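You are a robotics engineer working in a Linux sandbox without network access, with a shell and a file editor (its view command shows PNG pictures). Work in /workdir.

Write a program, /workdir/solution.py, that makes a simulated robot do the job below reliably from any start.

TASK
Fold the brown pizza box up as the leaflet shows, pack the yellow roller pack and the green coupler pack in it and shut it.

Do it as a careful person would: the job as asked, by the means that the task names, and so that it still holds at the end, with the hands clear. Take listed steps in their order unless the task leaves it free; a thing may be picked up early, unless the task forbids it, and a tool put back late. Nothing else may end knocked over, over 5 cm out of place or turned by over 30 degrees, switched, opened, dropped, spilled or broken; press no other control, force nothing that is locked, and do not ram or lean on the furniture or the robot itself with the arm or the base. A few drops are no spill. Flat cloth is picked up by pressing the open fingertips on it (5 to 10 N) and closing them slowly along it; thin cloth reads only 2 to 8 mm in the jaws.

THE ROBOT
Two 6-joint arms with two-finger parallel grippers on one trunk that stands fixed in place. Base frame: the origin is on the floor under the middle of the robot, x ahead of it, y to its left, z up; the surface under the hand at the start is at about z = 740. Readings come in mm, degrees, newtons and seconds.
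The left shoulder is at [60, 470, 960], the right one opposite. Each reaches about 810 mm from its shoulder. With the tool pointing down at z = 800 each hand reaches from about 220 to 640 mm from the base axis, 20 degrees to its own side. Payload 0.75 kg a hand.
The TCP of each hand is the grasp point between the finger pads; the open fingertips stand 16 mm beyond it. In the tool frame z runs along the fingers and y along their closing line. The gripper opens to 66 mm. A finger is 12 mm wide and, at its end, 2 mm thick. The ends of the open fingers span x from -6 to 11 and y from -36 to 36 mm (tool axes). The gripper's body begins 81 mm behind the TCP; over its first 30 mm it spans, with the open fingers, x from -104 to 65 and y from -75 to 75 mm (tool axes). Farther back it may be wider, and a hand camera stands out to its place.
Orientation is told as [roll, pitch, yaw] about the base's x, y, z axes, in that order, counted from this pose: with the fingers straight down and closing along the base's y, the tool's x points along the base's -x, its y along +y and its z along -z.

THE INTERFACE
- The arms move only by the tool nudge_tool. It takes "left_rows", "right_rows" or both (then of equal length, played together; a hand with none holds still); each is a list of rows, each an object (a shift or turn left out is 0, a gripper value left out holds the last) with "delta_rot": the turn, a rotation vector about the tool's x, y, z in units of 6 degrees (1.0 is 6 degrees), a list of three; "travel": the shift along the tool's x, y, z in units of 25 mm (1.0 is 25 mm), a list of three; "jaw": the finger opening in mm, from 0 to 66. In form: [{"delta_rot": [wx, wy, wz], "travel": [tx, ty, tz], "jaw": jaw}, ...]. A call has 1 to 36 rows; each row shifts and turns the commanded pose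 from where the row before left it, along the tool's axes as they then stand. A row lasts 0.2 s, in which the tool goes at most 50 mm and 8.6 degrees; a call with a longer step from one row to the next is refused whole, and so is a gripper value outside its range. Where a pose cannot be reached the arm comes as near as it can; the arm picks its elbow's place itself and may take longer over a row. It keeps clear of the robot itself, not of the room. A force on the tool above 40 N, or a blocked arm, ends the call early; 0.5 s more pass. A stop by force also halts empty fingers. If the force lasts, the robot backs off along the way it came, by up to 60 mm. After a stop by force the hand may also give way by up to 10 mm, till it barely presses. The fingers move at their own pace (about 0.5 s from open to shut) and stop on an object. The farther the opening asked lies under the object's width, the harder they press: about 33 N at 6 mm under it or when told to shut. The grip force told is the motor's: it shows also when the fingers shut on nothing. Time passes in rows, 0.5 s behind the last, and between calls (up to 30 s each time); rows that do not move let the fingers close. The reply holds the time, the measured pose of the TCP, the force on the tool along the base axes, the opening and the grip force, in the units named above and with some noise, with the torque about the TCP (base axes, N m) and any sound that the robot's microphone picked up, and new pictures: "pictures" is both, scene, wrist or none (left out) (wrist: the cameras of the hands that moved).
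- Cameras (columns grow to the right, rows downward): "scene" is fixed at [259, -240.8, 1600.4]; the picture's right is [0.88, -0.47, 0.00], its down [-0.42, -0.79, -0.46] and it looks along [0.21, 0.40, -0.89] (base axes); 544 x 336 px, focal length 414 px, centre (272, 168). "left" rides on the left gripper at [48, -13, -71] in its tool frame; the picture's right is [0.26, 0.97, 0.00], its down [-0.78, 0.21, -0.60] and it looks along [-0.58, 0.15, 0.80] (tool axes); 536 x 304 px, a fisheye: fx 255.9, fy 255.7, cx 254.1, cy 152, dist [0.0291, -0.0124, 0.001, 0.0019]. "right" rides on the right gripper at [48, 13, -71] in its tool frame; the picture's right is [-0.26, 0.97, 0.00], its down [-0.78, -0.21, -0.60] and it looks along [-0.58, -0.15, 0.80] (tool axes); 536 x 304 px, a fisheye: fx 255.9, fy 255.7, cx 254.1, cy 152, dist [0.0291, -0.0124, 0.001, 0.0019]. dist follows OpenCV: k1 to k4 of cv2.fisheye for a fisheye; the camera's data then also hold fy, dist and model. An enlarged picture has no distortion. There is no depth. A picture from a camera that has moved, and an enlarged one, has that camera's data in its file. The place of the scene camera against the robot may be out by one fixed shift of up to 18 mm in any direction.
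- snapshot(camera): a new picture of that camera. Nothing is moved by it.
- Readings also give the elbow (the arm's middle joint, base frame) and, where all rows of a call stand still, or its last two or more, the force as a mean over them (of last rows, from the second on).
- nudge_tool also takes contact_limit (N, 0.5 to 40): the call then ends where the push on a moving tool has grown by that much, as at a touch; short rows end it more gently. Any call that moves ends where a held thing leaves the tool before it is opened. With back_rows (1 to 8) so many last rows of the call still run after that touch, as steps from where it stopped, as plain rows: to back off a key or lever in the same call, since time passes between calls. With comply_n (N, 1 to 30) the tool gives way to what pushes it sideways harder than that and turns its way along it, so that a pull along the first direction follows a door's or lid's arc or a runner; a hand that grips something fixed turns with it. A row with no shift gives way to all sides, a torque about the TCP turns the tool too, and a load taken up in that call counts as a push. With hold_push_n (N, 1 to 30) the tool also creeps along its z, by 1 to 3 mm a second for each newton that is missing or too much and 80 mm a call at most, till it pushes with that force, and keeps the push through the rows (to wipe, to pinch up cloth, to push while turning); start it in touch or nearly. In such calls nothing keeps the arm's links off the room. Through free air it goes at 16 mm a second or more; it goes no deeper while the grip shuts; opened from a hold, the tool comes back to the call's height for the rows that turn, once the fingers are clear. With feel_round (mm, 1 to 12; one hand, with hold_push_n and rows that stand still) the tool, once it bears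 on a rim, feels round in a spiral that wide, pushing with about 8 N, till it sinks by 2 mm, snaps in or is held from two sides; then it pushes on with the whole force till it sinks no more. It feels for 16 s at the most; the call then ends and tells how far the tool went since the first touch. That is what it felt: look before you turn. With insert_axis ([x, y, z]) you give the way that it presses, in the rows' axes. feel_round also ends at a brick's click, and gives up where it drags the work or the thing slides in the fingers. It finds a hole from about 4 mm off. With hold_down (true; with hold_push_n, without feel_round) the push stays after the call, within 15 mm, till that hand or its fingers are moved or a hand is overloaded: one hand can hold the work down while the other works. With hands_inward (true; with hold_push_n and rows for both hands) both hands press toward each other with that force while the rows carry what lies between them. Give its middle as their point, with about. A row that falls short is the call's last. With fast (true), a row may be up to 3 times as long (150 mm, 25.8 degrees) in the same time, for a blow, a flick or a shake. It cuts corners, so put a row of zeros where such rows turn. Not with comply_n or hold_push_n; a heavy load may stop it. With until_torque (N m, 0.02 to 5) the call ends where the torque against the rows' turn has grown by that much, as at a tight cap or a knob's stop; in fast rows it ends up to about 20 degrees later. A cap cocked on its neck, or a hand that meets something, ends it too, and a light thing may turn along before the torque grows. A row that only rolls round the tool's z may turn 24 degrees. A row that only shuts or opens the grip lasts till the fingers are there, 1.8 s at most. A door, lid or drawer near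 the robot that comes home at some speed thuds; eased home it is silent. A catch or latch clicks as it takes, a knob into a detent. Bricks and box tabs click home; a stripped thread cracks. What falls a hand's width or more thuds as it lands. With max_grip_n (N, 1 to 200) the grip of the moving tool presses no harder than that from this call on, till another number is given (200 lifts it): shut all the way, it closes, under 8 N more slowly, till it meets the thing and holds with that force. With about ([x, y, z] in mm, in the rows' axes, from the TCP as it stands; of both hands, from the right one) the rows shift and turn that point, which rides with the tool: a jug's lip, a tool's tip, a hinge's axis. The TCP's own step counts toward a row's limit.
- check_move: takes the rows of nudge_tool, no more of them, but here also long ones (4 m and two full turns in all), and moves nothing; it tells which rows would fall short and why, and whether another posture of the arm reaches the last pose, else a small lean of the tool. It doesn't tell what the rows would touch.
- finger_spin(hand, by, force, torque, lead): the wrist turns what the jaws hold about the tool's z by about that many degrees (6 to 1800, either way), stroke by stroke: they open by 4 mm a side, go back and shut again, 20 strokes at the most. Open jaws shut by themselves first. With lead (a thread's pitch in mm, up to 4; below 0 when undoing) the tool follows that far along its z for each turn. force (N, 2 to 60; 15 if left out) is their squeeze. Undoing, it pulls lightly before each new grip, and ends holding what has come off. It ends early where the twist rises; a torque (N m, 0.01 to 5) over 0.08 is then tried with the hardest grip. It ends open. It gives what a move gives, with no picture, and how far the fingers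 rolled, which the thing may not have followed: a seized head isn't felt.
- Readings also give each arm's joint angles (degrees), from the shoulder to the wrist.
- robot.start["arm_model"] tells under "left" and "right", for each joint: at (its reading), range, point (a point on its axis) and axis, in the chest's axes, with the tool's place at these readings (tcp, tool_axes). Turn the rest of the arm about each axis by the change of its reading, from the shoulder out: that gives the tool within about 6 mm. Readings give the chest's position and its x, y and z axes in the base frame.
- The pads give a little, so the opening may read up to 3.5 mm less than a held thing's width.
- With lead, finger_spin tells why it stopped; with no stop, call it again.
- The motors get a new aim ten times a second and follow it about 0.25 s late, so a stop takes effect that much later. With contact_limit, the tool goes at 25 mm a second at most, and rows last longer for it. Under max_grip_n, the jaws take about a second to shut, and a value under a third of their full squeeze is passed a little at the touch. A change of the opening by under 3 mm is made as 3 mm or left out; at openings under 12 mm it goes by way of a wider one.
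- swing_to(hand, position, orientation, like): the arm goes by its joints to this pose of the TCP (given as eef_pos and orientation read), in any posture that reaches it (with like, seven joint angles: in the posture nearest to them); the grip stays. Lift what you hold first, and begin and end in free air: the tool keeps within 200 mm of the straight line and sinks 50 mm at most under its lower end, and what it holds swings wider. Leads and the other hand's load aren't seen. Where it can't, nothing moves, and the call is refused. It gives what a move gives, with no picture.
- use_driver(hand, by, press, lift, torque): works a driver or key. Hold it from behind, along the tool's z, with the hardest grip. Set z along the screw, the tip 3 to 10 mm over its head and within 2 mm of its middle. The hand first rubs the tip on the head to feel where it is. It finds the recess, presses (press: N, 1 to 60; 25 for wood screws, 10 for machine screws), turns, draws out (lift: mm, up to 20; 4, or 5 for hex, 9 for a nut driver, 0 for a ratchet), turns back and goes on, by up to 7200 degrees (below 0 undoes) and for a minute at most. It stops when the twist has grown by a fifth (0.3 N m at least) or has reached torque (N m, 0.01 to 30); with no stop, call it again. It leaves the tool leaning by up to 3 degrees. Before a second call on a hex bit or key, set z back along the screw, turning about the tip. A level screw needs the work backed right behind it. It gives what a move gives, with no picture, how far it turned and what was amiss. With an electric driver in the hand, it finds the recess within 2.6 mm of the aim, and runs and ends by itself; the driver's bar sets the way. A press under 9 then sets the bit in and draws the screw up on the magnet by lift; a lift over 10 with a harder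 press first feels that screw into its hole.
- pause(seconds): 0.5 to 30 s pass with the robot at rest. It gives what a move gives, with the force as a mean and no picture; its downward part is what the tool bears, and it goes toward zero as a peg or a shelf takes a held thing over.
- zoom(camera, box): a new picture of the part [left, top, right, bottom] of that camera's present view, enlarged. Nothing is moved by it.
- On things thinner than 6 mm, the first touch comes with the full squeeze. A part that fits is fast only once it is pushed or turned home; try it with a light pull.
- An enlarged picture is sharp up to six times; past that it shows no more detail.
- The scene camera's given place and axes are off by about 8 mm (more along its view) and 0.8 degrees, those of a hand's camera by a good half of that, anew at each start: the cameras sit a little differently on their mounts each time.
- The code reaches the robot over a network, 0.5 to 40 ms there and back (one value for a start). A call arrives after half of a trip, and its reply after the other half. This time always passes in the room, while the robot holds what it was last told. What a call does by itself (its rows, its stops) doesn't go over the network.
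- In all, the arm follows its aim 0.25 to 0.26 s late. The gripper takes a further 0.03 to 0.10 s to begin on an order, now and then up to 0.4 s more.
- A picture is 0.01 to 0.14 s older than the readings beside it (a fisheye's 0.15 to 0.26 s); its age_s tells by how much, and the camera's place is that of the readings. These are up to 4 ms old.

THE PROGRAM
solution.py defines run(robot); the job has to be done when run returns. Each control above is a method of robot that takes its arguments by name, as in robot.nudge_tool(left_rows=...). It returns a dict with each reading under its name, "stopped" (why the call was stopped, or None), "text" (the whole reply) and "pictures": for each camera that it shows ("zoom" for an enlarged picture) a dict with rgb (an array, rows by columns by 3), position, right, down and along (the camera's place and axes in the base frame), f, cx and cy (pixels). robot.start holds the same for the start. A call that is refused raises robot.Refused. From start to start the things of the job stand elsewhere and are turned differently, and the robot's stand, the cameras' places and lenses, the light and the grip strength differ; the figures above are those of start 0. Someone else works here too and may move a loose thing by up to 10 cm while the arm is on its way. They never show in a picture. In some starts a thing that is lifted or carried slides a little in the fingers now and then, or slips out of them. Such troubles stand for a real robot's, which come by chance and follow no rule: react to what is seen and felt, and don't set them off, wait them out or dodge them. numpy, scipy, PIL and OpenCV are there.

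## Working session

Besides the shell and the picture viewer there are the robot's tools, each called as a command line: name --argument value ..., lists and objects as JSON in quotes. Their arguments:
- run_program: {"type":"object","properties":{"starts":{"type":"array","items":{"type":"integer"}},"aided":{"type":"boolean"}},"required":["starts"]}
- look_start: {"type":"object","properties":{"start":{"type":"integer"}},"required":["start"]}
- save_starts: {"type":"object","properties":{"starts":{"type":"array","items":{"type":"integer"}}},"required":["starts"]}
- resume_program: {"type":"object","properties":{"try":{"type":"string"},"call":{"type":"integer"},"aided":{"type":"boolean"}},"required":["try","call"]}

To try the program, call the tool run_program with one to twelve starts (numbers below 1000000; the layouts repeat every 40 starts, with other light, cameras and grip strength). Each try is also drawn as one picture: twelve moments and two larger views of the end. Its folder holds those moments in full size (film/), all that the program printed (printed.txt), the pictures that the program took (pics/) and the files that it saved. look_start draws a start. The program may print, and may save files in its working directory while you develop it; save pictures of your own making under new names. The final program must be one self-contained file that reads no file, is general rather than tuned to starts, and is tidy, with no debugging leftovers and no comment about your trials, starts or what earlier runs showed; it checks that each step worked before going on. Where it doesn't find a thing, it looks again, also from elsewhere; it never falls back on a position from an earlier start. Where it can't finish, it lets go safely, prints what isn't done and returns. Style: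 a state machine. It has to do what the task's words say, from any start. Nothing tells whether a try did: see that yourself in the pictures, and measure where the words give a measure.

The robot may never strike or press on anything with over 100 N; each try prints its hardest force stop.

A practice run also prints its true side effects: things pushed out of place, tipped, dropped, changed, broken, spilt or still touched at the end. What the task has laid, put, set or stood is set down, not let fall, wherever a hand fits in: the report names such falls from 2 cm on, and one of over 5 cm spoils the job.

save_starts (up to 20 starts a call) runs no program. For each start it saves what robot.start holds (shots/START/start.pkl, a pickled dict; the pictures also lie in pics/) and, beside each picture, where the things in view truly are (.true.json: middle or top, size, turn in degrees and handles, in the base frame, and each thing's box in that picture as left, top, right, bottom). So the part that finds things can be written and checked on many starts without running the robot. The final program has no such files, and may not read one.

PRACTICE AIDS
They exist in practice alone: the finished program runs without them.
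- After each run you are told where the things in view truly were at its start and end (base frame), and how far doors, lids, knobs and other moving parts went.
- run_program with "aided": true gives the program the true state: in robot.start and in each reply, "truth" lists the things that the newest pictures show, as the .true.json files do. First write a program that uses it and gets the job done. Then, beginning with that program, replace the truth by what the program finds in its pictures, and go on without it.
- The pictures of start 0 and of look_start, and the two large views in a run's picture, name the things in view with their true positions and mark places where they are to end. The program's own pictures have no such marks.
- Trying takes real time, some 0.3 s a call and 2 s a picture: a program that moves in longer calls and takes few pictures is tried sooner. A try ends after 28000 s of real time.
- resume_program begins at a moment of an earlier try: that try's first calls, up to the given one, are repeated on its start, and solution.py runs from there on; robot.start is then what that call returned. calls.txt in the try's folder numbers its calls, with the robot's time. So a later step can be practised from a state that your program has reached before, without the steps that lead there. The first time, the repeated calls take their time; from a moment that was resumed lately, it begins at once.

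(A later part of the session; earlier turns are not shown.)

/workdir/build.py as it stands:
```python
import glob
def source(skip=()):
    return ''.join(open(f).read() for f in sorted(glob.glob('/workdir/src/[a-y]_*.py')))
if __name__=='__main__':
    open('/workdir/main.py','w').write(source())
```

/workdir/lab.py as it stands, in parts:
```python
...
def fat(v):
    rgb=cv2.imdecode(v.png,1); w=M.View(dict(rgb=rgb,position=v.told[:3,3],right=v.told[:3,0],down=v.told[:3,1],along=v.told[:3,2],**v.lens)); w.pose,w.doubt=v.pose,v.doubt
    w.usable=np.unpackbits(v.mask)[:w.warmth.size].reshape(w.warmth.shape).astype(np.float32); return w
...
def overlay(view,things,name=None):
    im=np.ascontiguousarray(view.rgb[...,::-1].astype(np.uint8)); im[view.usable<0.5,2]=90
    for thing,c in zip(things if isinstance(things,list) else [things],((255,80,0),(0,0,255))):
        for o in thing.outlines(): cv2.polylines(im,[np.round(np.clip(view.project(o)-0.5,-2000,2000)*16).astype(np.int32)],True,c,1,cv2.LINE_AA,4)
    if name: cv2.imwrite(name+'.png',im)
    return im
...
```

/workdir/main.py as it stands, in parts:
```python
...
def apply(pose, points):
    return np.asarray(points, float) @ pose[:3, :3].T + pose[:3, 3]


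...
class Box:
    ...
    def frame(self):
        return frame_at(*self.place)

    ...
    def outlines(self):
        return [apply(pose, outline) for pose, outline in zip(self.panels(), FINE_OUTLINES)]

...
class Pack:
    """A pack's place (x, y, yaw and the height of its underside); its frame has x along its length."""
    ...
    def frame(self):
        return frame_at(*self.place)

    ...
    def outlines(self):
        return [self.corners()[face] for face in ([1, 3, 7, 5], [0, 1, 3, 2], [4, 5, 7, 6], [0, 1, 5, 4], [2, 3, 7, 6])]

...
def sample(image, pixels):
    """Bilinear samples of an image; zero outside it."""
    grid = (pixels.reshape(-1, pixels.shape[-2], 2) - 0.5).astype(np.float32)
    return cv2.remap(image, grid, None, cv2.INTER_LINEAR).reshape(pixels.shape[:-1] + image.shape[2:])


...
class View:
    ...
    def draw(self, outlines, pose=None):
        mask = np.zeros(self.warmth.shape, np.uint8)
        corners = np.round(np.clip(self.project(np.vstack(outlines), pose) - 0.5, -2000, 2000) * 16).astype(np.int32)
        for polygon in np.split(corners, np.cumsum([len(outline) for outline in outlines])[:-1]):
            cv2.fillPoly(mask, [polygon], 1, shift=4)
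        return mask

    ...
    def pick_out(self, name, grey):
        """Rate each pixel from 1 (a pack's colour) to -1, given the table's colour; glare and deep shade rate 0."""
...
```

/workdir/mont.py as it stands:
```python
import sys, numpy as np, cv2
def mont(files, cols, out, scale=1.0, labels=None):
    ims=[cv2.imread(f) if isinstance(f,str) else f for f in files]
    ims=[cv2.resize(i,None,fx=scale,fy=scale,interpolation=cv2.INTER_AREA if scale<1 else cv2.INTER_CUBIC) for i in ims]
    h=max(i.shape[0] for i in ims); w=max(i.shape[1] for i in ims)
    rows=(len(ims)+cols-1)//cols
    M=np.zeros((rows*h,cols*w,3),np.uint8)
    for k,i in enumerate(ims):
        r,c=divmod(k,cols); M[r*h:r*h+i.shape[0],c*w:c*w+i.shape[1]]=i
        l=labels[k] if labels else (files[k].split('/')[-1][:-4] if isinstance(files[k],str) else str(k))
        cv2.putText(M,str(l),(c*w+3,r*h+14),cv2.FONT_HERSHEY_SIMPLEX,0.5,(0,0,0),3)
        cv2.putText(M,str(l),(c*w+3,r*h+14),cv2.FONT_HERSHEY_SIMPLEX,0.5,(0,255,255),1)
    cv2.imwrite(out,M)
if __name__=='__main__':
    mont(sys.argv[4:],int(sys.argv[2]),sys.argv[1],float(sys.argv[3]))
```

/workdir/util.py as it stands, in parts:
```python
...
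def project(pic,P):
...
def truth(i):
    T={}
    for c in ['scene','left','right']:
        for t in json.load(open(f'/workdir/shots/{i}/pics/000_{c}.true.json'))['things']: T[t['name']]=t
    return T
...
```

run_program --starts '[0,1,7,14,16,33]' --aided true

```text
start 0: the program ran to its end; ended at 1848 s after 1075 calls; force stops 0; side effects: none; picture: runs/079_start0/film.png
truly, at the start (base frame, mm): brown pizza box middle [465.0, 232.0, 741.0], turned 10.0 degrees; yellow roller pack middle [537.0, -91.0, 757.0], turned 76.0 degrees; brown pizza box inside top [465.0, 234.0, 743.0], turned 10.0 degrees; green coupler pack middle [431.0, -65.0, 757.0], turned 76.0 degrees; brown pizza box left side middle [349.0, 212.0, 741.0], turned to 0.0 degrees (shut 90.0, open 0.0); brown pizza box back wall middle [446.0, 339.0, 741.0], turned to -0.0 degrees (shut 90.0, open 0.0); brown pizza box left back ear middle [330.0, 318.0, 741.0], turned to 0.0 degrees (shut 90.0, open 0.0); brown pizza box front wall middle [484.0, 126.0, 741.0], turned to -0.0 degrees (shut 90.0, open 0.0); brown pizza box left front ear middle [368.0, 106.0, 741.0], turned to -0.0 degrees (shut 90.0, open 0.0); small plywood board middle [484.0, -78.0, 744.0], turned 76.0 degrees; brown pizza box right side middle [581.0, 253.0, 741.0], turned to 0.0 degrees (shut 90.0, open 0.0); brown pizza box wall top middle [489.0, 96.0, 741.0], turned to -0.0 degrees (shut 90.0, open 0.0); brown pizza box right back ear middle [562.0, 359.0, 741.0], turned to 0.0 degrees (shut 90.0, open 0.0); brown pizza box lid middle [428.0, 440.0, 741.0], turned to 0.0 degrees (shut 90.0, open 0.0); brown pizza box inner wall middle [494.0, 67.0, 741.0], turned to -0.0 degrees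 (shut 90.0, open 0.0); brown pizza box left lid wing middle [321.0, 425.0, 741.0], turned to 0.0 degrees (shut 90.0, open 0.0)
truly, at the end (base frame, mm): brown pizza box middle [403.0, 113.0, 741.0], turned 0.0 degrees; cross coupler middle [595.0, -285.0, 753.0], turned -45.0 degrees; small plywood board middle [485.0, -80.0, 744.0], turned 77.0 degrees; teal gear motor middle [595.0, -386.0, 758.0], turned -90.0 degrees; brown pizza box wall top middle [404.0, 34.0, 795.0], turned to 88.8 degrees (shut 90.0, open 0.0); brown pizza box front wall middle [404.0, 31.0, 768.0], turned to 89.5 degrees (shut 90.0, open 0.0); brown pizza box inner wall middle [404.0, 38.0, 769.0], turned to 90.4 degrees (shut 90.0, open 0.0); brown pizza box lid flap middle [404.0, 43.0, 768.0], turned to 85.8 degrees (shut 90.0, open 0.0); nylon spacer middle [690.0, -280.0, 758.0], turned -90.0 degrees; nylon spacer middle [690.0, -310.0, 758.0], turned -90.0 degrees; brass thumb nut middle [690.0, -340.0, 754.0], turned -90.0 degrees; pin rack middle [690.0, -325.0, 747.0], turned -90.0 degrees; brass thumb nut middle [690.0, -370.0, 754.0], turned -90.0 degrees
truly, parts that move: brown pizza box left side turns from 90 (shut) to 0 (open) degrees: 0 at the start, 0 to 156.9 on the way, 89.7 at the end; brown pizza box back wall turns from 90 (shut) to 0 (open) degrees: -0 at the start, -1.8 to 90.5 on the way, 87.7 at the end; brown pizza box left back ear turns from 90 (shut) to 0 (open) degrees: 0 at the start, -58.2 to 147.7 on the way, 89.5 at the end; brown pizza box front wall turns from 90 (shut) to 0 (open) degrees: -0 at the start, -2.9 to 91.2 on the way, 89.5 at the end; brown pizza box left front ear turns from 90 (shut) to 0 (open) degrees: -0 at the start, -57.9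 to 146.7 on the way, 89.6 at the end; brown pizza box right side turns from 90 (shut) to 0 (open) degrees: 0 at the start, 0 to 150.2 on the way, 89.6 at the end; brown pizza box wall top turns from 90 (shut) to 0 (open) degrees: -0 at the start, -0.2 to 95.6 on the way, 88.8 at the end; brown pizza box right back ear turns from 90 (shut) to 0 (open) degrees: 0 at the start, -33.3 to 145 on the way, 89.5 at the end
While folding the lid's wings and flap: stopped in row 6 (left hand): the held thing left the tool; the commanded pose is now the measured one
While folding the lid's wings and flap: stopped in row 6 (left hand): the held thing left the tool; the commanded pose is now the measured one
While packing the packs: the yellow roller pack is not under the hand
The box is folded, packed and shut.

start 1: the program ran to its end; ended at 1609 s after 935 calls; force stops 1, the hardest at 40 N; side effects: none; picture: runs/079_start1/film.png
truly, at the start (base frame, mm): brown pizza box middle [364.0, 103.0, 741.0], turned 28.0 degrees; yellow roller pack middle [415.0, -206.0, 757.0], turned 90.0 degrees; brown pizza box inside top [363.0, 104.0, 743.0], turned 28.0 degrees; green coupler pack middle [305.0, -206.0, 757.0], turned 90.0 degrees; brown pizza box back wall middle [313.0, 198.0, 741.0], turned to -0.0 degrees (shut 90.0, open 0.0); brown pizza box right back ear middle [418.0, 253.0, 741.0], turned to 0.0 degrees (shut 90.0, open 0.0); brown pizza box right side middle [468.0, 158.0, 741.0], turned to -0.0 degrees (shut 90.0, open 0.0); brown pizza box lid middle [265.0, 289.0, 741.0], turned to -0.0 degrees (shut 90.0, open 0.0); brown pizza box right lid wing middle [358.0, 343.0, 741.0], turned to 0.0 degrees (shut 90.0, open 0.0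); brown pizza box left back ear middle [209.0, 142.0, 741.0], turned to 0.0 degrees (shut 90.0, open 0.0); brown pizza box front wall middle [415.0, 7.0, 741.0], turned to -0.0 degrees (shut 90.0, open 0.0); brown pizza box left side middle [259.0, 47.0, 741.0], turned to 0.0 degrees (shut 90.0, open 0.0); brown pizza box right front ear middle [518.0, 63.0, 741.0], turned to -0.0 degrees (shut 90.0, open 0.0); brown pizza box wall top middle [429.0, -19.0, 741.0], turned to -0.0 degrees (shut 90.0, open 0.0); small plywood board middle [360.0, -206.0, 744.0], turned 90.0 degrees; brown pizza box left lid wing middle [168.0, 242.0, 741.0], turned to 0.0 degrees (shut 90.0, open 0.0)
truly, at the end (base frame, mm): brown pizza box middle [317.0, 41.0, 741.0], turned 0.0 degrees; yellow roller pack middle [415.0, -206.0, 757.0], turned 90.0 degrees; brown pizza box inside top [317.0, 42.0, 743.0], turned 0.0 degrees; green coupler pack middle [305.0, -206.0, 757.0], turned 90.0 degrees; small plywood board middle [360.0, -206.0, 744.0], turned 90.0 degrees; brown pizza box wall top middle [318.0, -38.0, 795.0], turned to 80.6 degrees (shut 90.0, open 0.0); cross coupler middle [545.0, -385.0, 753.0], turned -45.0 degrees; brown pizza box front wall middle [318.0, -41.0, 768.0], turned to 89.5 degrees (shut 90.0, open 0.0); brown pizza box inner wall middle [318.0, -34.0, 769.0], turned to 98.5 degrees (shut 90.0, open 0.0); brown pizza box lid flap middle [315.0, 282.0, 880.0], turned to 64.6 degrees (shut 90.0, open 0.0); teal gear motor middle [545.0, -486.0, 758.0], turned -90.0 degrees; nylon spacer middle [640.0, -380.0, 758.0], turned -90.0 degrees; nylon spacer middle [640.0, -410.0, 758.0], turned -90.0 degrees; brown pizza box right side middle [409.0, 41.0,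 768.0], turned to 90.0 degrees (shut 90.0, open 0.0); brass thumb nut middle [640.0, -440.0, 754.0], turned -90.0 degrees; pin rack middle [640.0, -425.0, 747.0], turned -90.0 degrees
truly, parts that move: brown pizza box back wall turns from 90 (shut) to 0 (open) degrees: -0 at the start, -12.9 to 90.5 on the way, 18.8 at the end; brown pizza box right back ear turns from 90 (shut) to 0 (open) degrees: 0 at the start, -73.4 to 148.4 on the way, 85.6 at the end; brown pizza box right side turns from 90 (shut) to 0 (open) degrees: -0 at the start, -0 to 159.6 on the way, 90 at the end; brown pizza box lid turns from 90 (shut) to 0 (open) degrees: -0 at the start, -0.2 to 52.9 on the way, 22.3 at the end; brown pizza box right lid wing turns from 90 (shut) to 0 (open) degrees: 0 at the start, 0 to 151.2 on the way, 89.8 at the end; brown pizza box left back ear turns from 90 (shut) to 0 (open) degrees: 0 at the start, -74.7 to 147.2 on the way, 84.8 at the end; brown pizza box front wall turns from 90 (shut) to 0 (open) degrees: -0 at the start, -0 to 90.5 on the way, 89.5 at the end; brown pizza box left side turns from 90 (shut) to 0 (open) degrees: 0 at the start, 0 to 159.9 on the way, 89.8 at the end
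While folding the lid's wings and flap: stopped in row 4 (left hand): the force on the tool passed its limit at 40 N (the readings are from after the stop); the commanded pose is now the measured one
While folding the lid's wings and flap: the jaws missed the flap
While packing the packs: the yellow roller pack is not under the hand
While packing the packs: the yellow roller pack is not under the hand
While packing the packs: the yellow roller pack is not under the hand
While packing the packs: the yellow roller pack is not under the hand
While packing the packs: the yellow roller pack is not under the hand
While packing the packs: the yellow roller pack is not under the hand
While packing the packs: the yellow roller pack is not under the hand
Not done: packing the packs, shutting the lid

start 7: the program ran to its end; ended at 1649 s after 914 calls; force stops 0; side effects: none; picture: runs/079_start7/film.png
truly, at the start (base frame, mm): brown pizza box middle [351.0, 43.0, 741.0], turned 4.0 degrees; yellow roller pack middle [298.0, -282.0, 757.0], turned -107.0 degrees; brown pizza box inside top [351.0, 45.0, 743.0], turned 4.0 degrees; green coupler pack middle [403.0, -314.0, 757.0], turned -107.0 degrees; brown pizza box left side middle [233.0, 35.0, 741.0], turned to 0.0 degrees (shut 90.0, open 0.0); small plywood board middle [350.0, -298.0, 744.0], turned -107.0 degrees; brown pizza box left back ear middle [225.0, 142.0, 741.0], turned to 0.0 degrees (shut 90.0, open 0.0); brown pizza box left front ear middle [241.0, -73.0, 741.0], turned to -0.0 degrees (shut 90.0, open 0.0); brown pizza box back wall middle [343.0, 151.0, 741.0], turned to -0.0 degrees (shut 90.0, open 0.0); brown pizza box front wall middle [359.0, -65.0, 741.0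], turned to -0.0 degrees (shut 90.0, open 0.0); brown pizza box wall top middle [361.0, -94.0, 741.0], turned to -0.0 degrees (shut 90.0, open 0.0); cross coupler middle [495.0, -485.0, 753.0], turned -45.0 degrees; brown pizza box inner wall middle [363.0, -124.0, 741.0], turned to -0.0 degrees (shut 90.0, open 0.0); brown pizza box right side middle [469.0, 52.0, 741.0], turned to 0.0 degrees (shut 90.0, open 0.0); brown pizza box right back ear middle [461.0, 159.0, 741.0], turned to 0.0 degrees (shut 90.0, open 0.0); brown pizza box right front ear middle [477.0, -55.0, 741.0], turned to -0.0 degrees (shut 90.0, open 0.0)
truly, at the end (base frame, mm): brown pizza box middle [351.0, 24.0, 741.0], turned 0.0 degrees; yellow roller pack middle [319.0, 33.0, 751.0], turned -91.0 degrees; brown pizza box inside top [351.0, 25.0, 743.0], turned 0.0 degrees; green coupler pack middle [403.0, -314.0, 757.0], turned -107.0 degrees; brown pizza box lid flap middle [351.0, 212.0, 926.0], turned to 64.4 degrees (shut 90.0, open 0.0); brown pizza box right lid wing middle [436.0, 169.0, 856.0], turned to 94.7 degrees (shut 90.0, open 0.0); brown pizza box lid middle [351.0, 185.0, 843.0], turned to 16.1 degrees (shut 90.0, open 0.0); brown pizza box left lid wing middle [265.0, 169.0, 856.0], turned to 94.0 degrees (shut 90.0, open 0.0); small plywood board middle [350.0, -298.0, 744.0], turned -107.0 degrees; brown pizza box wall top middle [351.0, -55.0, 795.0], turned to 80.0 degrees (shut 90.0, open 0.0); brown pizza box front wall middle [351.0, -58.0, 768.0], turned to 89.6 degrees (shut 90.0, open 0.0); brown pizza box inner wall middle [351.0, -51.0, 770.0], turned to 99.1 degrees (shut 90.0, open 0.0); brown pizza box back wall middle [351.0, 125.0, 759.0], turned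 to 42.4 degrees (shut 90.0, open 0.0); brown pizza box right back ear middle [413.0, 104.0, 768.0], turned to 86.2 degrees (shut 90.0, open 0.0); brown pizza box left back ear middle [288.0, 104.0, 768.0], turned to 86.1 degrees (shut 90.0, open 0.0); cross coupler middle [495.0, -485.0, 753.0], turned -45.0 degrees
truly, parts that move: brown pizza box left side turns from 90 (shut) to 0 (open) degrees: 0 at the start, 0 to 158.2 on the way, 89.5 at the end; brown pizza box left back ear turns from 90 (shut) to 0 (open) degrees: 0 at the start, -69.4 to 146.8 on the way, 86.1 at the end; brown pizza box left front ear turns from 90 (shut) to 0 (open) degrees: -0 at the start, -69.5 to 147.9 on the way, 89.6 at the end; brown pizza box back wall turns from 90 (shut) to 0 (open) degrees: -0 at the start, -5.9 to 90.5 on the way, 42.4 at the end; brown pizza box front wall turns from 90 (shut) to 0 (open) degrees: -0 at the start, -0.3 to 90.5 on the way, 89.6 at the end; brown pizza box wall top turns from 90 (shut) to 0 (open) degrees: -0 at the start, -0 to 97.3 on the way, 80 at the end; brown pizza box inner wall turns from 90 (shut) to 0 (open) degrees: -0 at the start, -0 to 109.5 on the way, 99.1 at the end; brown pizza box right side turns from 90 (shut) to 0 (open) degrees: 0 at the start, 0 to 159.6 on the way, 89.6 at the end
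While packing the packs: the hands cannot reach it
While packing the packs: the hands cannot reach it
While packing the packs: the hands cannot reach it
While packing the packs: the hands cannot reach it
While packing the packs: the hands cannot reach it
While packing the packs: the hands cannot reach it
While packing the packs: the hands cannot reach it
Not done: packing the packs, shutting the lid

start 14: the program ran to its end; ended at 1203 s after 686 calls; force stops 6, the hardest at 44 N; side effects: none; picture: runs/079_start14/film.png
truly, at the start (base frame, mm): brown pizza box middle [393.0, 133.0, 741.0], turned 35.0 degrees; yellow roller pack middle [335.0, -184.0, 757.0], turned -66.0 degrees; brown pizza box inside top [392.0, 134.0, 743.0], turned 35.0 degrees; green coupler pack middle [436.0, -138.0, 757.0], turned -66.0 degrees; small plywood board middle [385.0, -161.0, 744.0], turned -66.0 degrees; brown pizza box left front ear middle [359.0, -23.0, 741.0], turned to -0.0 degrees (shut 90.0, open 0.0); brown pizza box back wall middle [331.0, 221.0, 741.0], turned to -0.0 degrees (shut 90.0, open 0.0); brown pizza box left side middle [297.0, 65.0, 741.0], turned to 0.0 degrees (shut 90.0, open 0.0); brown pizza box left back ear middle [235.0, 153.0, 741.0], turned to 0.0 degrees (shut 90.0, open 0.0); brown pizza box inner wall middle [490.0, -4.0, 741.0], turned to -0.0 degrees (shut 90.0, open 0.0); brown pizza box wall top middle [473.0, 20.0, 741.0], turned to -0.0 degrees (shut 90.0, open 0.0); brown pizza box front wall middle [455.0, 44.0, 741.0], turned to -0.0 degrees (shut 90.0, open 0.0); brown pizza box lid middle [272.0, 306.0, 741.0], turned to -0.0 degrees (shut 90.0, open 0.0); brown pizza box right side middle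 [490.0, 201.0, 741.0], turned to -0.0 degrees (shut 90.0, open 0.0); brown pizza box left lid wing middle [182.0, 247.0, 741.0], turned to 0.0 degrees (shut 90.0, open 0.0); brown pizza box right back ear middle [428.0, 289.0, 741.0], turned to 0.0 degrees (shut 90.0, open 0.0)
truly, at the end (base frame, mm): brown pizza box middle [336.0, 51.0, 741.0], turned -10.0 degrees; yellow roller pack middle [333.0, -191.0, 757.0], turned -69.0 degrees; brown pizza box inside top [337.0, 53.0, 743.0], turned -10.0 degrees; green coupler pack middle [435.0, -152.0, 757.0], turned -69.0 degrees; small plywood board middle [384.0, -172.0, 744.0], turned -69.0 degrees; brown pizza box lid flap middle [388.0, 356.0, 746.0], turned to 0.0 degrees (shut 90.0, open 0.0); brown pizza box inner wall middle [321.0, -40.0, 805.0], turned to 61.3 degrees (shut 90.0, open 0.0); brown pizza box wall top middle [318.0, -61.0, 787.0], turned to 33.4 degrees (shut 90.0, open 0.0); cross coupler middle [545.0, -335.0, 753.0], turned -45.0 degrees; brown pizza box right front ear middle [386.0, -39.0, 769.0], turned to 85.2 degrees (shut 90.0, open 0.0); teal gear motor middle [545.0, -436.0, 758.0], turned -90.0 degrees; brown pizza box front wall middle [320.0, -45.0, 763.0], turned to 52.5 degrees (shut 90.0, open 0.0); brown pizza box left lid wing middle [266.0, 280.0, 745.0], turned to 0.1 degrees (shut 90.0, open 0.0); nylon spacer middle [640.0, -330.0, 758.0], turned -90.0 degrees; nylon spacer middle [640.0, -360.0, 758.0], turned -90.0 degrees; brown pizza box left front ear middle [260.0, -18.0, 770.0], turned to 84.9 degrees (shut 90.0, open 0.0)
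truly, parts that move: brown pizza box left front ear turns from 90 (shut) to 0 (open) degrees: -0 at the start, -26.5 to 147.1 on the way, 84.9 at the end; brown pizza box back wall turns from 90 (shut) to 0 (open) degrees: -0 at the start, -0.8 to 25.5 on the way, 1.7 at the end; brown pizza box left side turns from 90 (shut) to 0 (open) degrees: 0 at the start, 0 to 145.9 on the way, 85.6 at the end; brown pizza box left back ear turns from 90 (shut) to 0 (open) degrees: 0 at the start, -26.4 to 148.9 on the way, 85.2 at the end; brown pizza box inner wall turns from 90 (shut) to 0 (open) degrees: -0 at the start, -0 to 110.4 on the way, 61.3 at the end; brown pizza box wall top turns from 90 (shut) to 0 (open) degrees: -0 at the start, -0 to 60 on the way, 33.4 at the end; brown pizza box front wall turns from 90 (shut) to 0 (open) degrees: -0 at the start, -0 to 91.7 on the way, 52.5 at the end; brown pizza box lid turns from 90 (shut) to 0 (open) degrees: -0 at the start, -0.9 to 2.2 on the way, -0.6 at the end
While rolling the front wall over: stopped in row 2 (right hand): the held thing left the tool; the commanded pose is now the measured one
While rolling the front wall over: stopped in row 4 (right hand): the force on the tool passed its limit at 40 N (the readings are from after the stop); the commanded pose is now the measured one
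While rolling the front wall over: stopped in row 2 (right hand): the force on the tool passed its limit at 40 N (the readings are from after the stop); the commanded pose is now the measured one
While rolling the front wall over: stopped in row 2 (right hand): the force on the tool passed its limit at 40 N (the readings are from after the stop); the commanded pose is now the measured one
While rolling the front wall over: stopped in row 2 (right hand): the force on the tool passed its limit at 43 N (the readings are from after the stop); the commanded pose is now the measured one
While rolling the front wall over: stopped in row 2 (right hand): the force on the tool passed its limit at 42 N (the readings are from after the stop); the commanded pose is now the measured one
While rolling the front wall over: stopped in row 2 (right hand): the force on the tool passed its limit at 44 N (the readings are from after the stop); the commanded pose is now the measured one
Not done: rolling the front wall over, folding the lid's wings and flap, packing the packs, shutting the lid

start 16: the program ran to its end; ended at 1490 s after 853 calls; force stops 0; side effects: pk cloth was pushed out of place; picture: runs/079_start16/film.png
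truly, at the start (base frame, mm): brown pizza box middle [275.0, 159.0, 742.0], turned -33.0 degrees; yellow roller pack middle [414.0, -170.0, 757.0], turned 92.0 degrees; brown pizza box inside top [276.0, 160.0, 743.0], turned -33.0 degrees; green coupler pack middle [304.0, -175.0, 757.0], turned 92.0 degrees; brown pizza box back wall middle [334.0, 249.0, 742.0], turned to 0.1 degrees (shut 90.0, open 0.0); brown pizza box right back ear middle [432.0, 184.0, 742.0], turned to 0.0 degrees (shut 90.0, open 0.0); brown pizza box right side middle [374.0, 94.0, 742.0], turned to -0.0 degrees (shut 90.0, open 0.0); brown pizza box lid middle [391.0, 335.0, 743.0], turned to 0.8 degrees (shut 90.0, open 0.0); brown pizza box right lid wing middle [482.0, 279.0, 743.0], turned to -0.0 degrees (shut 90.0, open 0.0); brown pizza box left back ear middle [235.0, 313.0, 741.0], turned to 0.0 degrees (shut 90.0, open 0.0); small plywood board middle [359.0, -172.0, 744.0], turned 92.0 degrees; brown pizza box left side middle [176.0, 224.0, 742.0], turned to -0.0 degrees (shut 90.0, open 0.0); brown pizza box front wall middle [215.0, 68.0, 742.0], turned to -0.0 degrees (shut 90.0, open 0.0); brown pizza box right front ear middle [314.0, 4.0, 742.0], turned to 0.0 degrees (shut 90.0, open 0.0); brown pizza box left lid wing middle [303.0, 397.0, 743.0], turned to -0.0 degrees (shut 90.0, open 0.0); brown pizza box wall top middle [199.0, 43.0, 742.0], turned to 0.0 degrees (shut 90.0, open 0.0)
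truly, at the end (base frame, mm): brown pizza box middle [354.0, 32.0, 742.0], turned -3.0 degrees; yellow roller pack middle [414.0, -170.0, 757.0], turned 92.0 degrees; brown pizza box inside top [354.0, 33.0, 743.0], turned -3.0 degrees; green coupler pack middle [304.0, -175.0, 757.0], turned 92.0 degrees; cross coupler middle [445.0, -335.0, 753.0], turned -45.0 degrees; small plywood board middle [359.0, -172.0, 744.0], turned 92.0 degrees; brown pizza box wall top middle [349.0, -47.0, 795.0], turned to 80.3 degrees (shut 90.0, open 0.0); nylon spacer middle [540.0, -330.0, 758.0], turned -90.0 degrees; teal gear motor middle [445.0, -436.0, 758.0], turned -90.0 degrees; nylon spacer middle [540.0, -360.0, 758.0], turned -90.0 degrees; brown pizza box front wall middle [349.0, -50.0, 768.0], turned to 89.5 degrees (shut 90.0, open 0.0); brown pizza box right front ear middle [411.0, -50.0, 768.0], turned to 89.6 degrees (shut 90.0, open 0.0); brown pizza box inner wall middle [349.0, -43.0, 770.0], turned to 98.8 degrees (shut 90.0, open 0.0); pin rack middle [540.0, -375.0, 747.0], turned -90.0 degrees; roller post middle [615.0, -308.0, 760.0], turned -90.0 degrees; roller post middle [615.0, -356.0, 760.0], turned -90.0 degrees
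truly, parts that move: brown pizza box back wall turns from 90 (shut) to 0 (open) degrees: 0.1 at the start, -2.2 to 1 on the way, -0 at the end; brown pizza box right back ear turns from 90 (shut) to 0 (open) degrees: 0 at the start, -29.7 to 146.9 on the way, 84.5 at the end; brown pizza box right side turns from 90 (shut) to 0 (open) degrees: -0 at the start, -0 to 149.2 on the way, 89.3 at the end; brown pizza box lid turns from 90 (shut) to 0 (open) degrees: 0.8 at the start, 0.2 to 101.4 on the way, 38.7 at the end; brown pizza box right lid wing turns from 90 (shut) to 0 (open) degrees: -0 at the start, -0 to -0 on the way, -0 at the end; brown pizza box left back ear turns from 90 (shut) to 0 (open) degrees: 0 at the start, -47.7 to 147.4 on the way, 84.8 at the end; brown pizza box left side turns from 90 (shut) to 0 (open) degrees: -0 at the start, -0 to 151.8 on the way, 89.4 at the end; brown pizza box front wall turns from 90 (shut) to 0 (open) degrees: -0 at the start, -0 to 91 on the way, 89.5 at the end
Not done: folding the lid's wings and flap, packing the packs, shutting the lid

start 33: the program ran to its end; ended at 1591 s after 920 calls; force stops 0; side effects: none; picture: runs/079_start33/film.png
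truly, at the start (base frame, mm): brown pizza box middle [460.0, 126.0, 741.0], turned 3.0 degrees; yellow roller pack middle [367.0, -291.0, 757.0], turned 5.0 degrees; brown pizza box inside top [459.0, 127.0, 743.0], turned 3.0 degrees; green coupler pack middle [357.0, -182.0, 757.0], turned 5.0 degrees; cross coupler middle [595.0, -385.0, 753.0], turned -45.0 degrees; small plywood board middle [362.0, -236.0, 744.0], turned 5.0 degrees; teal gear motor middle [595.0, -486.0, 758.0], turned -90.0 degrees; nylon spacer middle [690.0, -380.0, 758.0], turned -90.0 degrees; nylon spacer middle [690.0, -410.0, 758.0], turned -90.0 degrees; brass thumb nut middle [690.0, -440.0, 754.0], turned -90.0 degrees; pin rack middle [690.0, -425.0, 747.0], turned -90.0 degrees; brown pizza box left side middle [342.0, 120.0, 741.0], turned to 0.0 degrees (shut 90.0, open 0.0); brass thumb nut middle [690.0, -470.0, 754.0], turned -90.0 degrees; brown pizza box left front ear middle [347.0, 13.0, 741.0], turned to -0.0 degrees (shut 90.0, open 0.0); brown pizza box inner wall middle [467.0, -42.0, 741.0], turned to -0.0 degrees (shut 90.0, open 0.0); roller post middle [765.0, -358.0, 760.0], turned -90.0 degrees
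truly, at the end (base frame, mm): brown pizza box middle [369.0, 20.0, 741.0], turned -1.0 degrees; yellow roller pack middle [367.0, -291.0, 757.0], turned 5.0 degrees; brown pizza box inside top [369.0, 22.0, 743.0], turned -1.0 degrees; green coupler pack middle [357.0, -182.0, 757.0], turned 5.0 degrees; small plywood board middle [362.0, -236.0, 744.0], turned 5.0 degrees; brown pizza box wall top middle [367.0, -58.0, 795.0], turned to 80.7 degrees (shut 90.0, open 0.0); brown pizza box front wall middle [367.0, -62.0, 768.0], turned to 89.5 degrees (shut 90.0, open 0.0); brown pizza box inner wall middle [367.0, -55.0, 769.0], turned to 98.4 degrees (shut 90.0, open 0.0); cross coupler middle [595.0, -385.0, 753.0], turned -45.0 degrees; brown pizza box right side middle [461.0, 19.0, 768.0], turned to 89.0 degrees (shut 90.0, open 0.0); brown pizza box left side middle [277.0, 22.0, 768.0], turned to 88.8 degrees (shut 90.0, open 0.0); brown pizza box lid flap middle [373.0, 248.0, 897.0], turned to 64.7 degrees (shut 90.0, open 0.0); teal gear motor middle [595.0, -486.0, 758.0], turned -90.0 degrees; nylon spacer middle [690.0, -380.0, 758.0], turned -90.0 degrees; nylon spacer middle [690.0, -410.0, 758.0], turned -90.0 degrees; brass thumb nut middle [690.0, -440.0, 754.0], turned -90.0 degrees
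truly, parts that move: brown pizza box left side turns from 90 (shut) to 0 (open) degrees: 0 at the start, 0 to 147.5 on the way, 88.8 at the end; brown pizza box left front ear turns from 90 (shut) to 0 (open) degrees: -0 at the start, -30.4 to 148.1 on the way, 89.6 at the end; brown pizza box inner wall turns from 90 (shut) to 0 (open) degrees: -0 at the start, -0.1 to 109 on the way, 98.4 at the end; brown pizza box lid flap turns from 90 (shut) to 0 (open) degrees: 0 at the start, -1.8 to 113.4 on the way, 64.7 at the end; brown pizza box left lid wing turns from 90 (shut) to 0 (open) degrees: 0 at the start, 0 to 162.1 on the way, 94.7 at the end; brown pizza box wall top turns from 90 (shut) to 0 (open) degrees: -0 at the start, -0.2 to 98.2 on the way, 80.7 at the end; brown pizza box front wall turns from 90 (shut) to 0 (open) degrees: -0 at the start, -0.1 to 90.6 on the way, 89.5 at the end; brown pizza box lid turns from 90 (shut) to 0 (open) degrees: 0 at the start, -0.3 to 53.7 on the way, 14.3 at the end
While folding the lid's wings and flap: stopped in row 6 (left hand): the held thing left the tool; the commanded pose is now the measured one
While folding the lid's wings and flap: stopped in row 6 (left hand): the held thing left the tool; the commanded pose is now the measured one
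While folding the lid's wings and flap: stopped in row 6 (left hand): the held thing left the tool; the commanded pose is now the measured one
While packing the packs: the hands cannot reach it
While packing the packs: the hands cannot reach it
While packing the packs: the hands cannot reach it
While packing the packs: the hands cannot reach it
While packing the packs: the hands cannot reach it
While packing the packs: the hands cannot reach it
While packing the packs: the hands cannot reach it
Not done: packing the packs, shutting the lid
```

```bash
cd /workdir; for s in 0 1 7 14 16 33; do echo "--- $s"; grep -E "^==|TROUBLE" runs/079_start$s/log.txt | sed -E 's/ t [0-9]+ [0-9]+//; s/^== //; s/TROUBLE (stopped in row [0-9]+ \()?(.{0,38}).*/[\2]/' | tr '\n' ';' | cut -c1-900; echo; done
```

```text
--- 0
0 prepare;75 raise_wall FW NW;137 raise_wall NW;214 fold_ear FFE FBE NFE NBE;243 fold_ear FFE FBE NFE;293 fold_ear FFE NFE;342 fold_ear NFE;372 raise_front;432 raise_front;483 curl_front;552 seat_tabs;568 raise_lid;617 bend_wing FWg NWg;[left hand): the held thing left the to];651 bend_wing FWg NWg;681 bend_wing FWg;[left hand): the held thing left the to];713 bend_wing FWg;746 press_wing FWg NWg;778 press_wing FWg;809 raise_lid;856 bend_flap;888 stow YRP;[the yellow roller pack is not under th];919 stow YRP;947 stow GCP;1003 shut_lid;

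--- 1
0 prepare;75 raise_wall FW NW;121 raise_wall NW;183 raise_wall NW;234 fold_ear FFE FBE NFE NBE;263 fold_ear FFE NFE NBE;290 fold_ear FFE NBE;334 fold_ear NBE;382 raise_front;423 curl_front;493 raise_lid;556 bend_wing FWg NWg;588 bend_wing FWg;637 press_wing FWg NWg;669 press_wing FWg;700 press_wing FWg;[left hand): the force on the tool pass];732 raise_lid;775 bend_flap;[the jaws missed the flap];806 bend_flap;836 stow YRP;[the yellow roller pack is not under th];863 stow YRP;[the yellow roller pack is not under th];875 stow YRP;[the yellow roller pack is not under th];887 stow YRP;[the yellow roller pack is not under th];899 stow YRP;[the yellow roller pack is not under th];911 stow YRP;[the yellow roller pack is not under th];923 stow YRP;[the yellow roller pack is not under th];

--- 7
0 prepare;75 raise_wall FW NW;132 raise_wall NW;195 fold_ear FFE FBE NFE NBE;241 fold_ear FFE NFE NBE;287 fold_ear NFE NBE;333 fold_ear NBE;380 raise_front;440 curl_front;507 raise_lid;571 bend_wing FWg NWg;600 bend_wing FWg;629 press_wing FWg NWg;659 press_wing FWg;688 press_wing FWg;717 raise_lid;760 bend_flap;792 stow YRP;844 stow GCP;[the hands cannot reach it];854 stow GCP;[the hands cannot reach it];864 stow GCP;[the hands cannot reach it];874 stow GCP;[the hands cannot reach it];884 stow GCP;[the hands cannot reach it];894 stow GCP;[the hands cannot reach it];904 stow GCP;[the hands cannot reach it];

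--- 14
0 prepare;75 raise_wall FW NW;120 raise_wall NW;164 raise_wall NW;227 fold_ear FFE FBE NFE NBE;261 fold_ear FFE NFE NBE;292 fold_ear FFE NBE;338 fold_ear NBE;368 raise_front;428 curl_front;[right hand): the held thing left the t];486 curl_front;[right hand): the force on the tool pas];520 curl_front;[right hand): the force on the tool pas];553 curl_front;[right hand): the force on the tool pas];588 curl_front;[right hand): the force on the tool pas];622 curl_front;[right hand): the force on the tool pas];655 curl_front;[right hand): the force on the tool pas];

--- 16
0 prepare;75 raise_wall FW NW;182 raise_wall NW;243 fold_ear FFE FBE NFE NBE;273 fold_ear FFE FBE NBE;320 fold_ear FFE NBE;366 fold_ear NBE;398 raise_front;458 curl_front;522 raise_lid;589 raise_lid;633 raise_lid;676 raise_lid;720 raise_lid;765 raise_lid;809 raise_lid;

--- 33
0 prepare;75 raise_wall FW NW;138 raise_wall NW;199 fold_ear FFE FBE NFE NBE;229 fold_ear FFE NFE NBE;256 fold_ear FFE NBE;303 fold_ear FFE;354 raise_front;411 curl_front;477 raise_lid;526 bend_wing FWg NWg;558 bend_wing FWg;[left hand): the held thing left the to];590 bend_wing FWg;[left hand): the held thing left the to];639 bend_wing FWg;[left hand): the held thing left the to];667 bend_wing FWg;699 press_wing FWg NWg;749 press_wing FWg;781 raise_lid;826 bend_flap;858 stow YRP;[the hands cannot reach it];864 stow YRP;[the hands cannot reach it];874 stow YRP;[the hands cannot reach it];884 stow YRP;[the hands cannot reach it];894 stow YRP;[the hands cannot reach it];900 stow YRP;[the hands cannot reach it];910 stow YRP;[the hands cannot reach it];
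```

```bash
cd /workdir && awk '/stow/{f=1} f' runs/079_start1/log.txt | cut -c1-190 | head -12; echo; awk '/stow/{f=1} f' runs/079_start0/log.txt | grep -E "search|inspect|TROU|plan" | cut -c1-190 | head -12; echo;  awk '/stow g/{f=1} f' runs/079_start7/log.txt | cut -c1-190 | head -4; awk '/stow/{f=1} f' runs/079_start33/log.txt | cut -c1-190 | head -4
```

```text
== 836 stow YRP t 1517 1850
  839 search [ 416. -208.  -80.  746.] 1.6 [415.0, -206.0, 757.0] 90.0 749.0 0
plan 24.9 [318.  36.   0.] right Fetch  tip[-33   8   6] z[  0   0 -10] y[-10   0   0] crowd 8.7 hold None
shift left Carry FW tip[ 92 -30  30] z[  0  -3 -10] y[10  0  0] [349.2 122.    0.6] -> [318.  36.   0.]
  842 look [349.3 122.1   0.5] err [ 0.9 -1.5 -0.5] fit 248 back=19±0.4 lid=22±0.5
     843 play l e [0 1 0] g 40.0 F 9 []
     845 gripped l e [ 2 -1 -1] g 1.8 F 4
     846 shifted l e [ 0  2 -1] g 1.8 F 9
  854 look [317.9  39.2  -0.1] err [ 0.5 -1.5 -0.4] fit 289 back=18±0.4 lid=22±0.4
plan 10.8 [317.9  39.2  -0.1] right Fetch  tip[-33   8   6] z[  0   0 -10] y[-10   0   0] crowd 8.7 hold None
  856 inspect [ 419.  -196.   -67.6  740. ] -0.0 [415.0, -206.0, 757.0] 90.0 749.0 0
TROUBLE the yellow roller pack is not under the hand

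  891 search [538. -94.  80. 746.] 1.6 [537.0, -93.0, 757.0] 77.0 749.0 0
plan 38.9 [356.2  91.3  -2.2] right Fetch  tip[-33   8   8] z[ 0  4 -9] y[10  0  0] crowd 17.7 hold None
  893 inspect [538.1 -94.8  76.4 749. ] 0.8 [537.0, -93.0, 757.0] 77.0 749.0 0
  896 inspect [539.3 -93.7  75.8 754. ] 0.5 [537.0, -93.0, 757.0] 77.0 749.0 0
  912 inspect [324.   87.4  89.  740. ] 0.2 [324.0, 101.0, 751.0] 89.0 743.0 0
TROUBLE the yellow roller pack is not under the hand
  922 search [326. 100. -80. 746.] 1.4 [324.0, 101.0, 751.0] 89.0 743.0 0
plan 18.7 [356.1  91.2  -2.2] left Fetch  tip[-33   8   6] z[  0   0 -10] y[10  0  0] crowd 8.7 hold None
  924 inspect [324.4  96.8 -91.2 740. ] 0.9 [324.0, 101.0, 751.0] 89.0 743.0 0
  926 inspect [325.3 101.5 -91.2 744. ] 0.8 [324.0, 101.0, 751.0] 89.0 743.0 0
  940 inspect [321.2  97.1 -91.9 740. ] 0.6 [322.0, 100.0, 751.0] 88.0 743.0 0
  950 search [430. -66.  80. 746.] 1.7 [430.0, -68.0, 757.0] 77.0 749.0 0

== 858 stow YRP t 1511 1833
  861 search [658.   0. -80. 746.] 0.8 [367.0, -291.0, 757.0] 5.0 749.0 0
plan inf
TROUBLE the hands cannot reach it
```

```bash
cd /workdir && cat > t29.py <<'EOF'
"""show pack pickles: picture | evidence"""
from lab import *
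def load(run,tag,n):
    d=pickle.load(open(glob.glob(f'runs/{run}*/{tag}_{n:04d}.pkl')[0],'rb')); d['views']=[fat(v) for v in d['views']]; return d
if __name__=='__main__':
    rows=[]
    for spec in sys.argv[1:]:
        run,tag,n,k,cam=spec.split(':'); d=load(run,tag,int(n)); v=d['views'][int(k)]; v.pick_out(d['name'],d['greys'][cam]); t=d['true']
        tp=Pack(d['name'],(*t['centre'][:2],t['yaw'],t['foot_top_z'][0]))
        im=cv2.resize(overlay(v,[Pack(d['name'],d['est'])]),(400,230)); ev=cv2.resize(cv2.cvtColor(np.uint8(127+127*v.evidence),cv2.COLOR_GRAY2BGR),(400,230))
        m=v.draw(tp.outlines())>0; print(spec,'grey',d['greys'][cam],'pack rgb',np.median(v.rgb[m],axis=0) if m.any() else None)
        rows.append(np.hstack([im,ev]))
    rows+=[rows[0]*0]*(len(rows)%2)
    cv2.imwrite('view/m.png',np.vstack([np.hstack(rows[i:i+2]) for i in range(0,len(rows),2)]))
EOF
grep -m2 -E "search" runs/079_start7/log.txt; grep -A3 "844 stow" runs/079_start7/log.txt | cut -c1-160; python3 t29.py 079_start1/:inspect:856:0:right 079_start0:inspect:912:0:right 079_start33:search:861:0:scene 079_start33:search:861:2:right 2>&1 | tail -5
```

```text
  795 search [322. 188.  50. 746.] 0.6 [298.0, -282.0, 757.0] -107.0 749.0 0
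  799 search [ 298. -282.   60.  746.] 0.9 [298.0, -282.0, 757.0] -107.0 749.0 0
== 844 stow GCP t 1553 1865
  847 search [380. 138. -40. 746.] 0.7 [403.0, -314.0, 757.0] -107.0 749.0 0
  851 search [310. 134.  50. 746.] 0.9 [403.0, -314.0, 757.0] -107.0 749.0 0
plan inf
                                       ~~~~^^^^^^^^^^^^^^^^
  File "/workdir/t29.py", line 4, in load
    d=pickle.load(open(glob.glob(f'runs/{run}*/{tag}_{n:04d}.pkl')[0],'rb')); d['views']=[fat(v) for v in d['views']]; return d
                       ~~~~~~~~~~~~~~~~~~~~~~~~~~~~~~~~~~~~~~~~~~~^^^
IndexError: list index out of range
```

```bash
cd /workdir && sed -i "s#runs/{run}\*/{tag}#runs/{run}/{tag}#" t29.py && python3 t29.py 079_start1:inspect:856:0:right 079_start0:inspect:912:0:right 079_start33:search:861:0:scene 079_start33:search:861:2:right 079_start7:search:851:0:scene 079_start7:search:851:3:right 2>&1 | tail -6
```

```text
079_start1:inspect:856:0:right grey [154. 158. 150.] pack rgb [209. 188. 105.]
079_start0:inspect:912:0:right grey [161. 162. 161.] pack rgb [250. 235. 145.]
079_start33:search:861:0:scene grey [174. 192. 193.] pack rgb [193.  178.5  80.5]
079_start33:search:861:2:right grey [178. 194. 196.] pack rgb None
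079_start7:search:851:0:scene grey [167. 178. 175.] pack rgb [103. 157. 113.]
079_start7:search:851:3:right grey [199. 197. 187.] pack rgb [ 89. 117.  79.]
```

View /workdir/view/m.png

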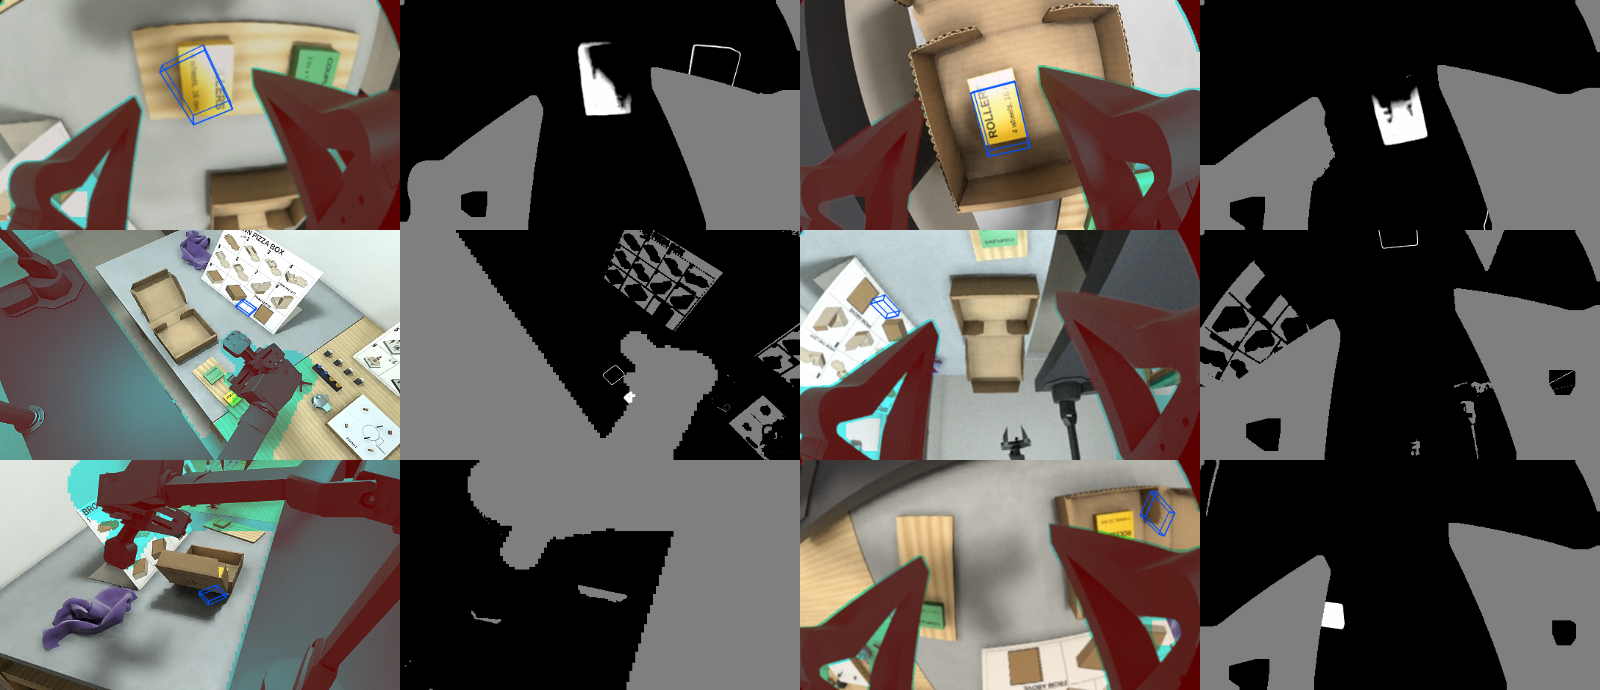

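```bash
cd /workdir && cat > t30.py <<'EOF'
from t29 import *
import util
for run,n in(('079_start1',856),('079_start0',912)):
    d=load(run,'inspect',n); v=d['views'][0]; t=d['true']; g=d['greys']['right']; tp=Pack(d['name'],(*t['centre'][:2],t['yaw'],t['foot_top_z'][0]))
    for name,pts in(('top',[(a,b,17) for a in(-28,0,28) for b in(-17,17)]),('round',[(0,42,0),(0,-42,0),(42,0,0),(-42,0,0)])):
        c=sample(cv2.GaussianBlur(v.rgb,(0,0),1.5),v.project(apply(tp.frame(),pts))); print(run,name,(100*c/g).round().astype(int).tolist())
P=np.array([util.truth(i)[k]['centre'][:2] for i in range(40) for k in Pack.SIZES if k in util.truth(i)]); print(len(P),P.min(0),P.max(0),np.percentile(P[:,1],[10,25,50,75,90]))
print(sorted(map(tuple,P[P[:,1]<-270].astype(int).tolist())))
EOF
python3 t30.py; ls runs/*/inspect*.pkl runs/*/search*.pkl | sed 's#/[a-z]*_[0-9]*.pkl##' | uniq -c | tr '\n' ' '
```

```text
079_start1 top [[131, 115, 58], [139, 133, 139], [121, 96, 26], [137, 129, 106], [115, 90, 30], [136, 128, 78]]
079_start1 round [[132, 113, 85], [107, 89, 66], [136, 113, 40], [100, 84, 63]]
079_start0 top [[140, 110, 24], [139, 110, 29], [155, 144, 84], [155, 146, 85], [158, 153, 153], [156, 151, 146]]
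079_start0 round [[83, 68, 52], [110, 91, 68], [123, 103, 81], [66, 50, 20]]
80 [ 291. -352.] [556. -65.] [-282.6 -265.5 -221.  -177.2 -144.7]
[(298, -282), (309, -328), (309, -282), (313, -278), (337, -273), (345, -343), (347, -352), (361, -277), (367, -291), (382, -277), (384, -288), (385, -304), (403, -314), (418, -337), (419, -280), (467, -277), (471, -271)]
      6 runs/071_start6       8 runs/072_start6       8 runs/073_start2      15 runs/079_start0      14 runs/079_start1      12 runs/079_start33      19 runs/079_start7 
```

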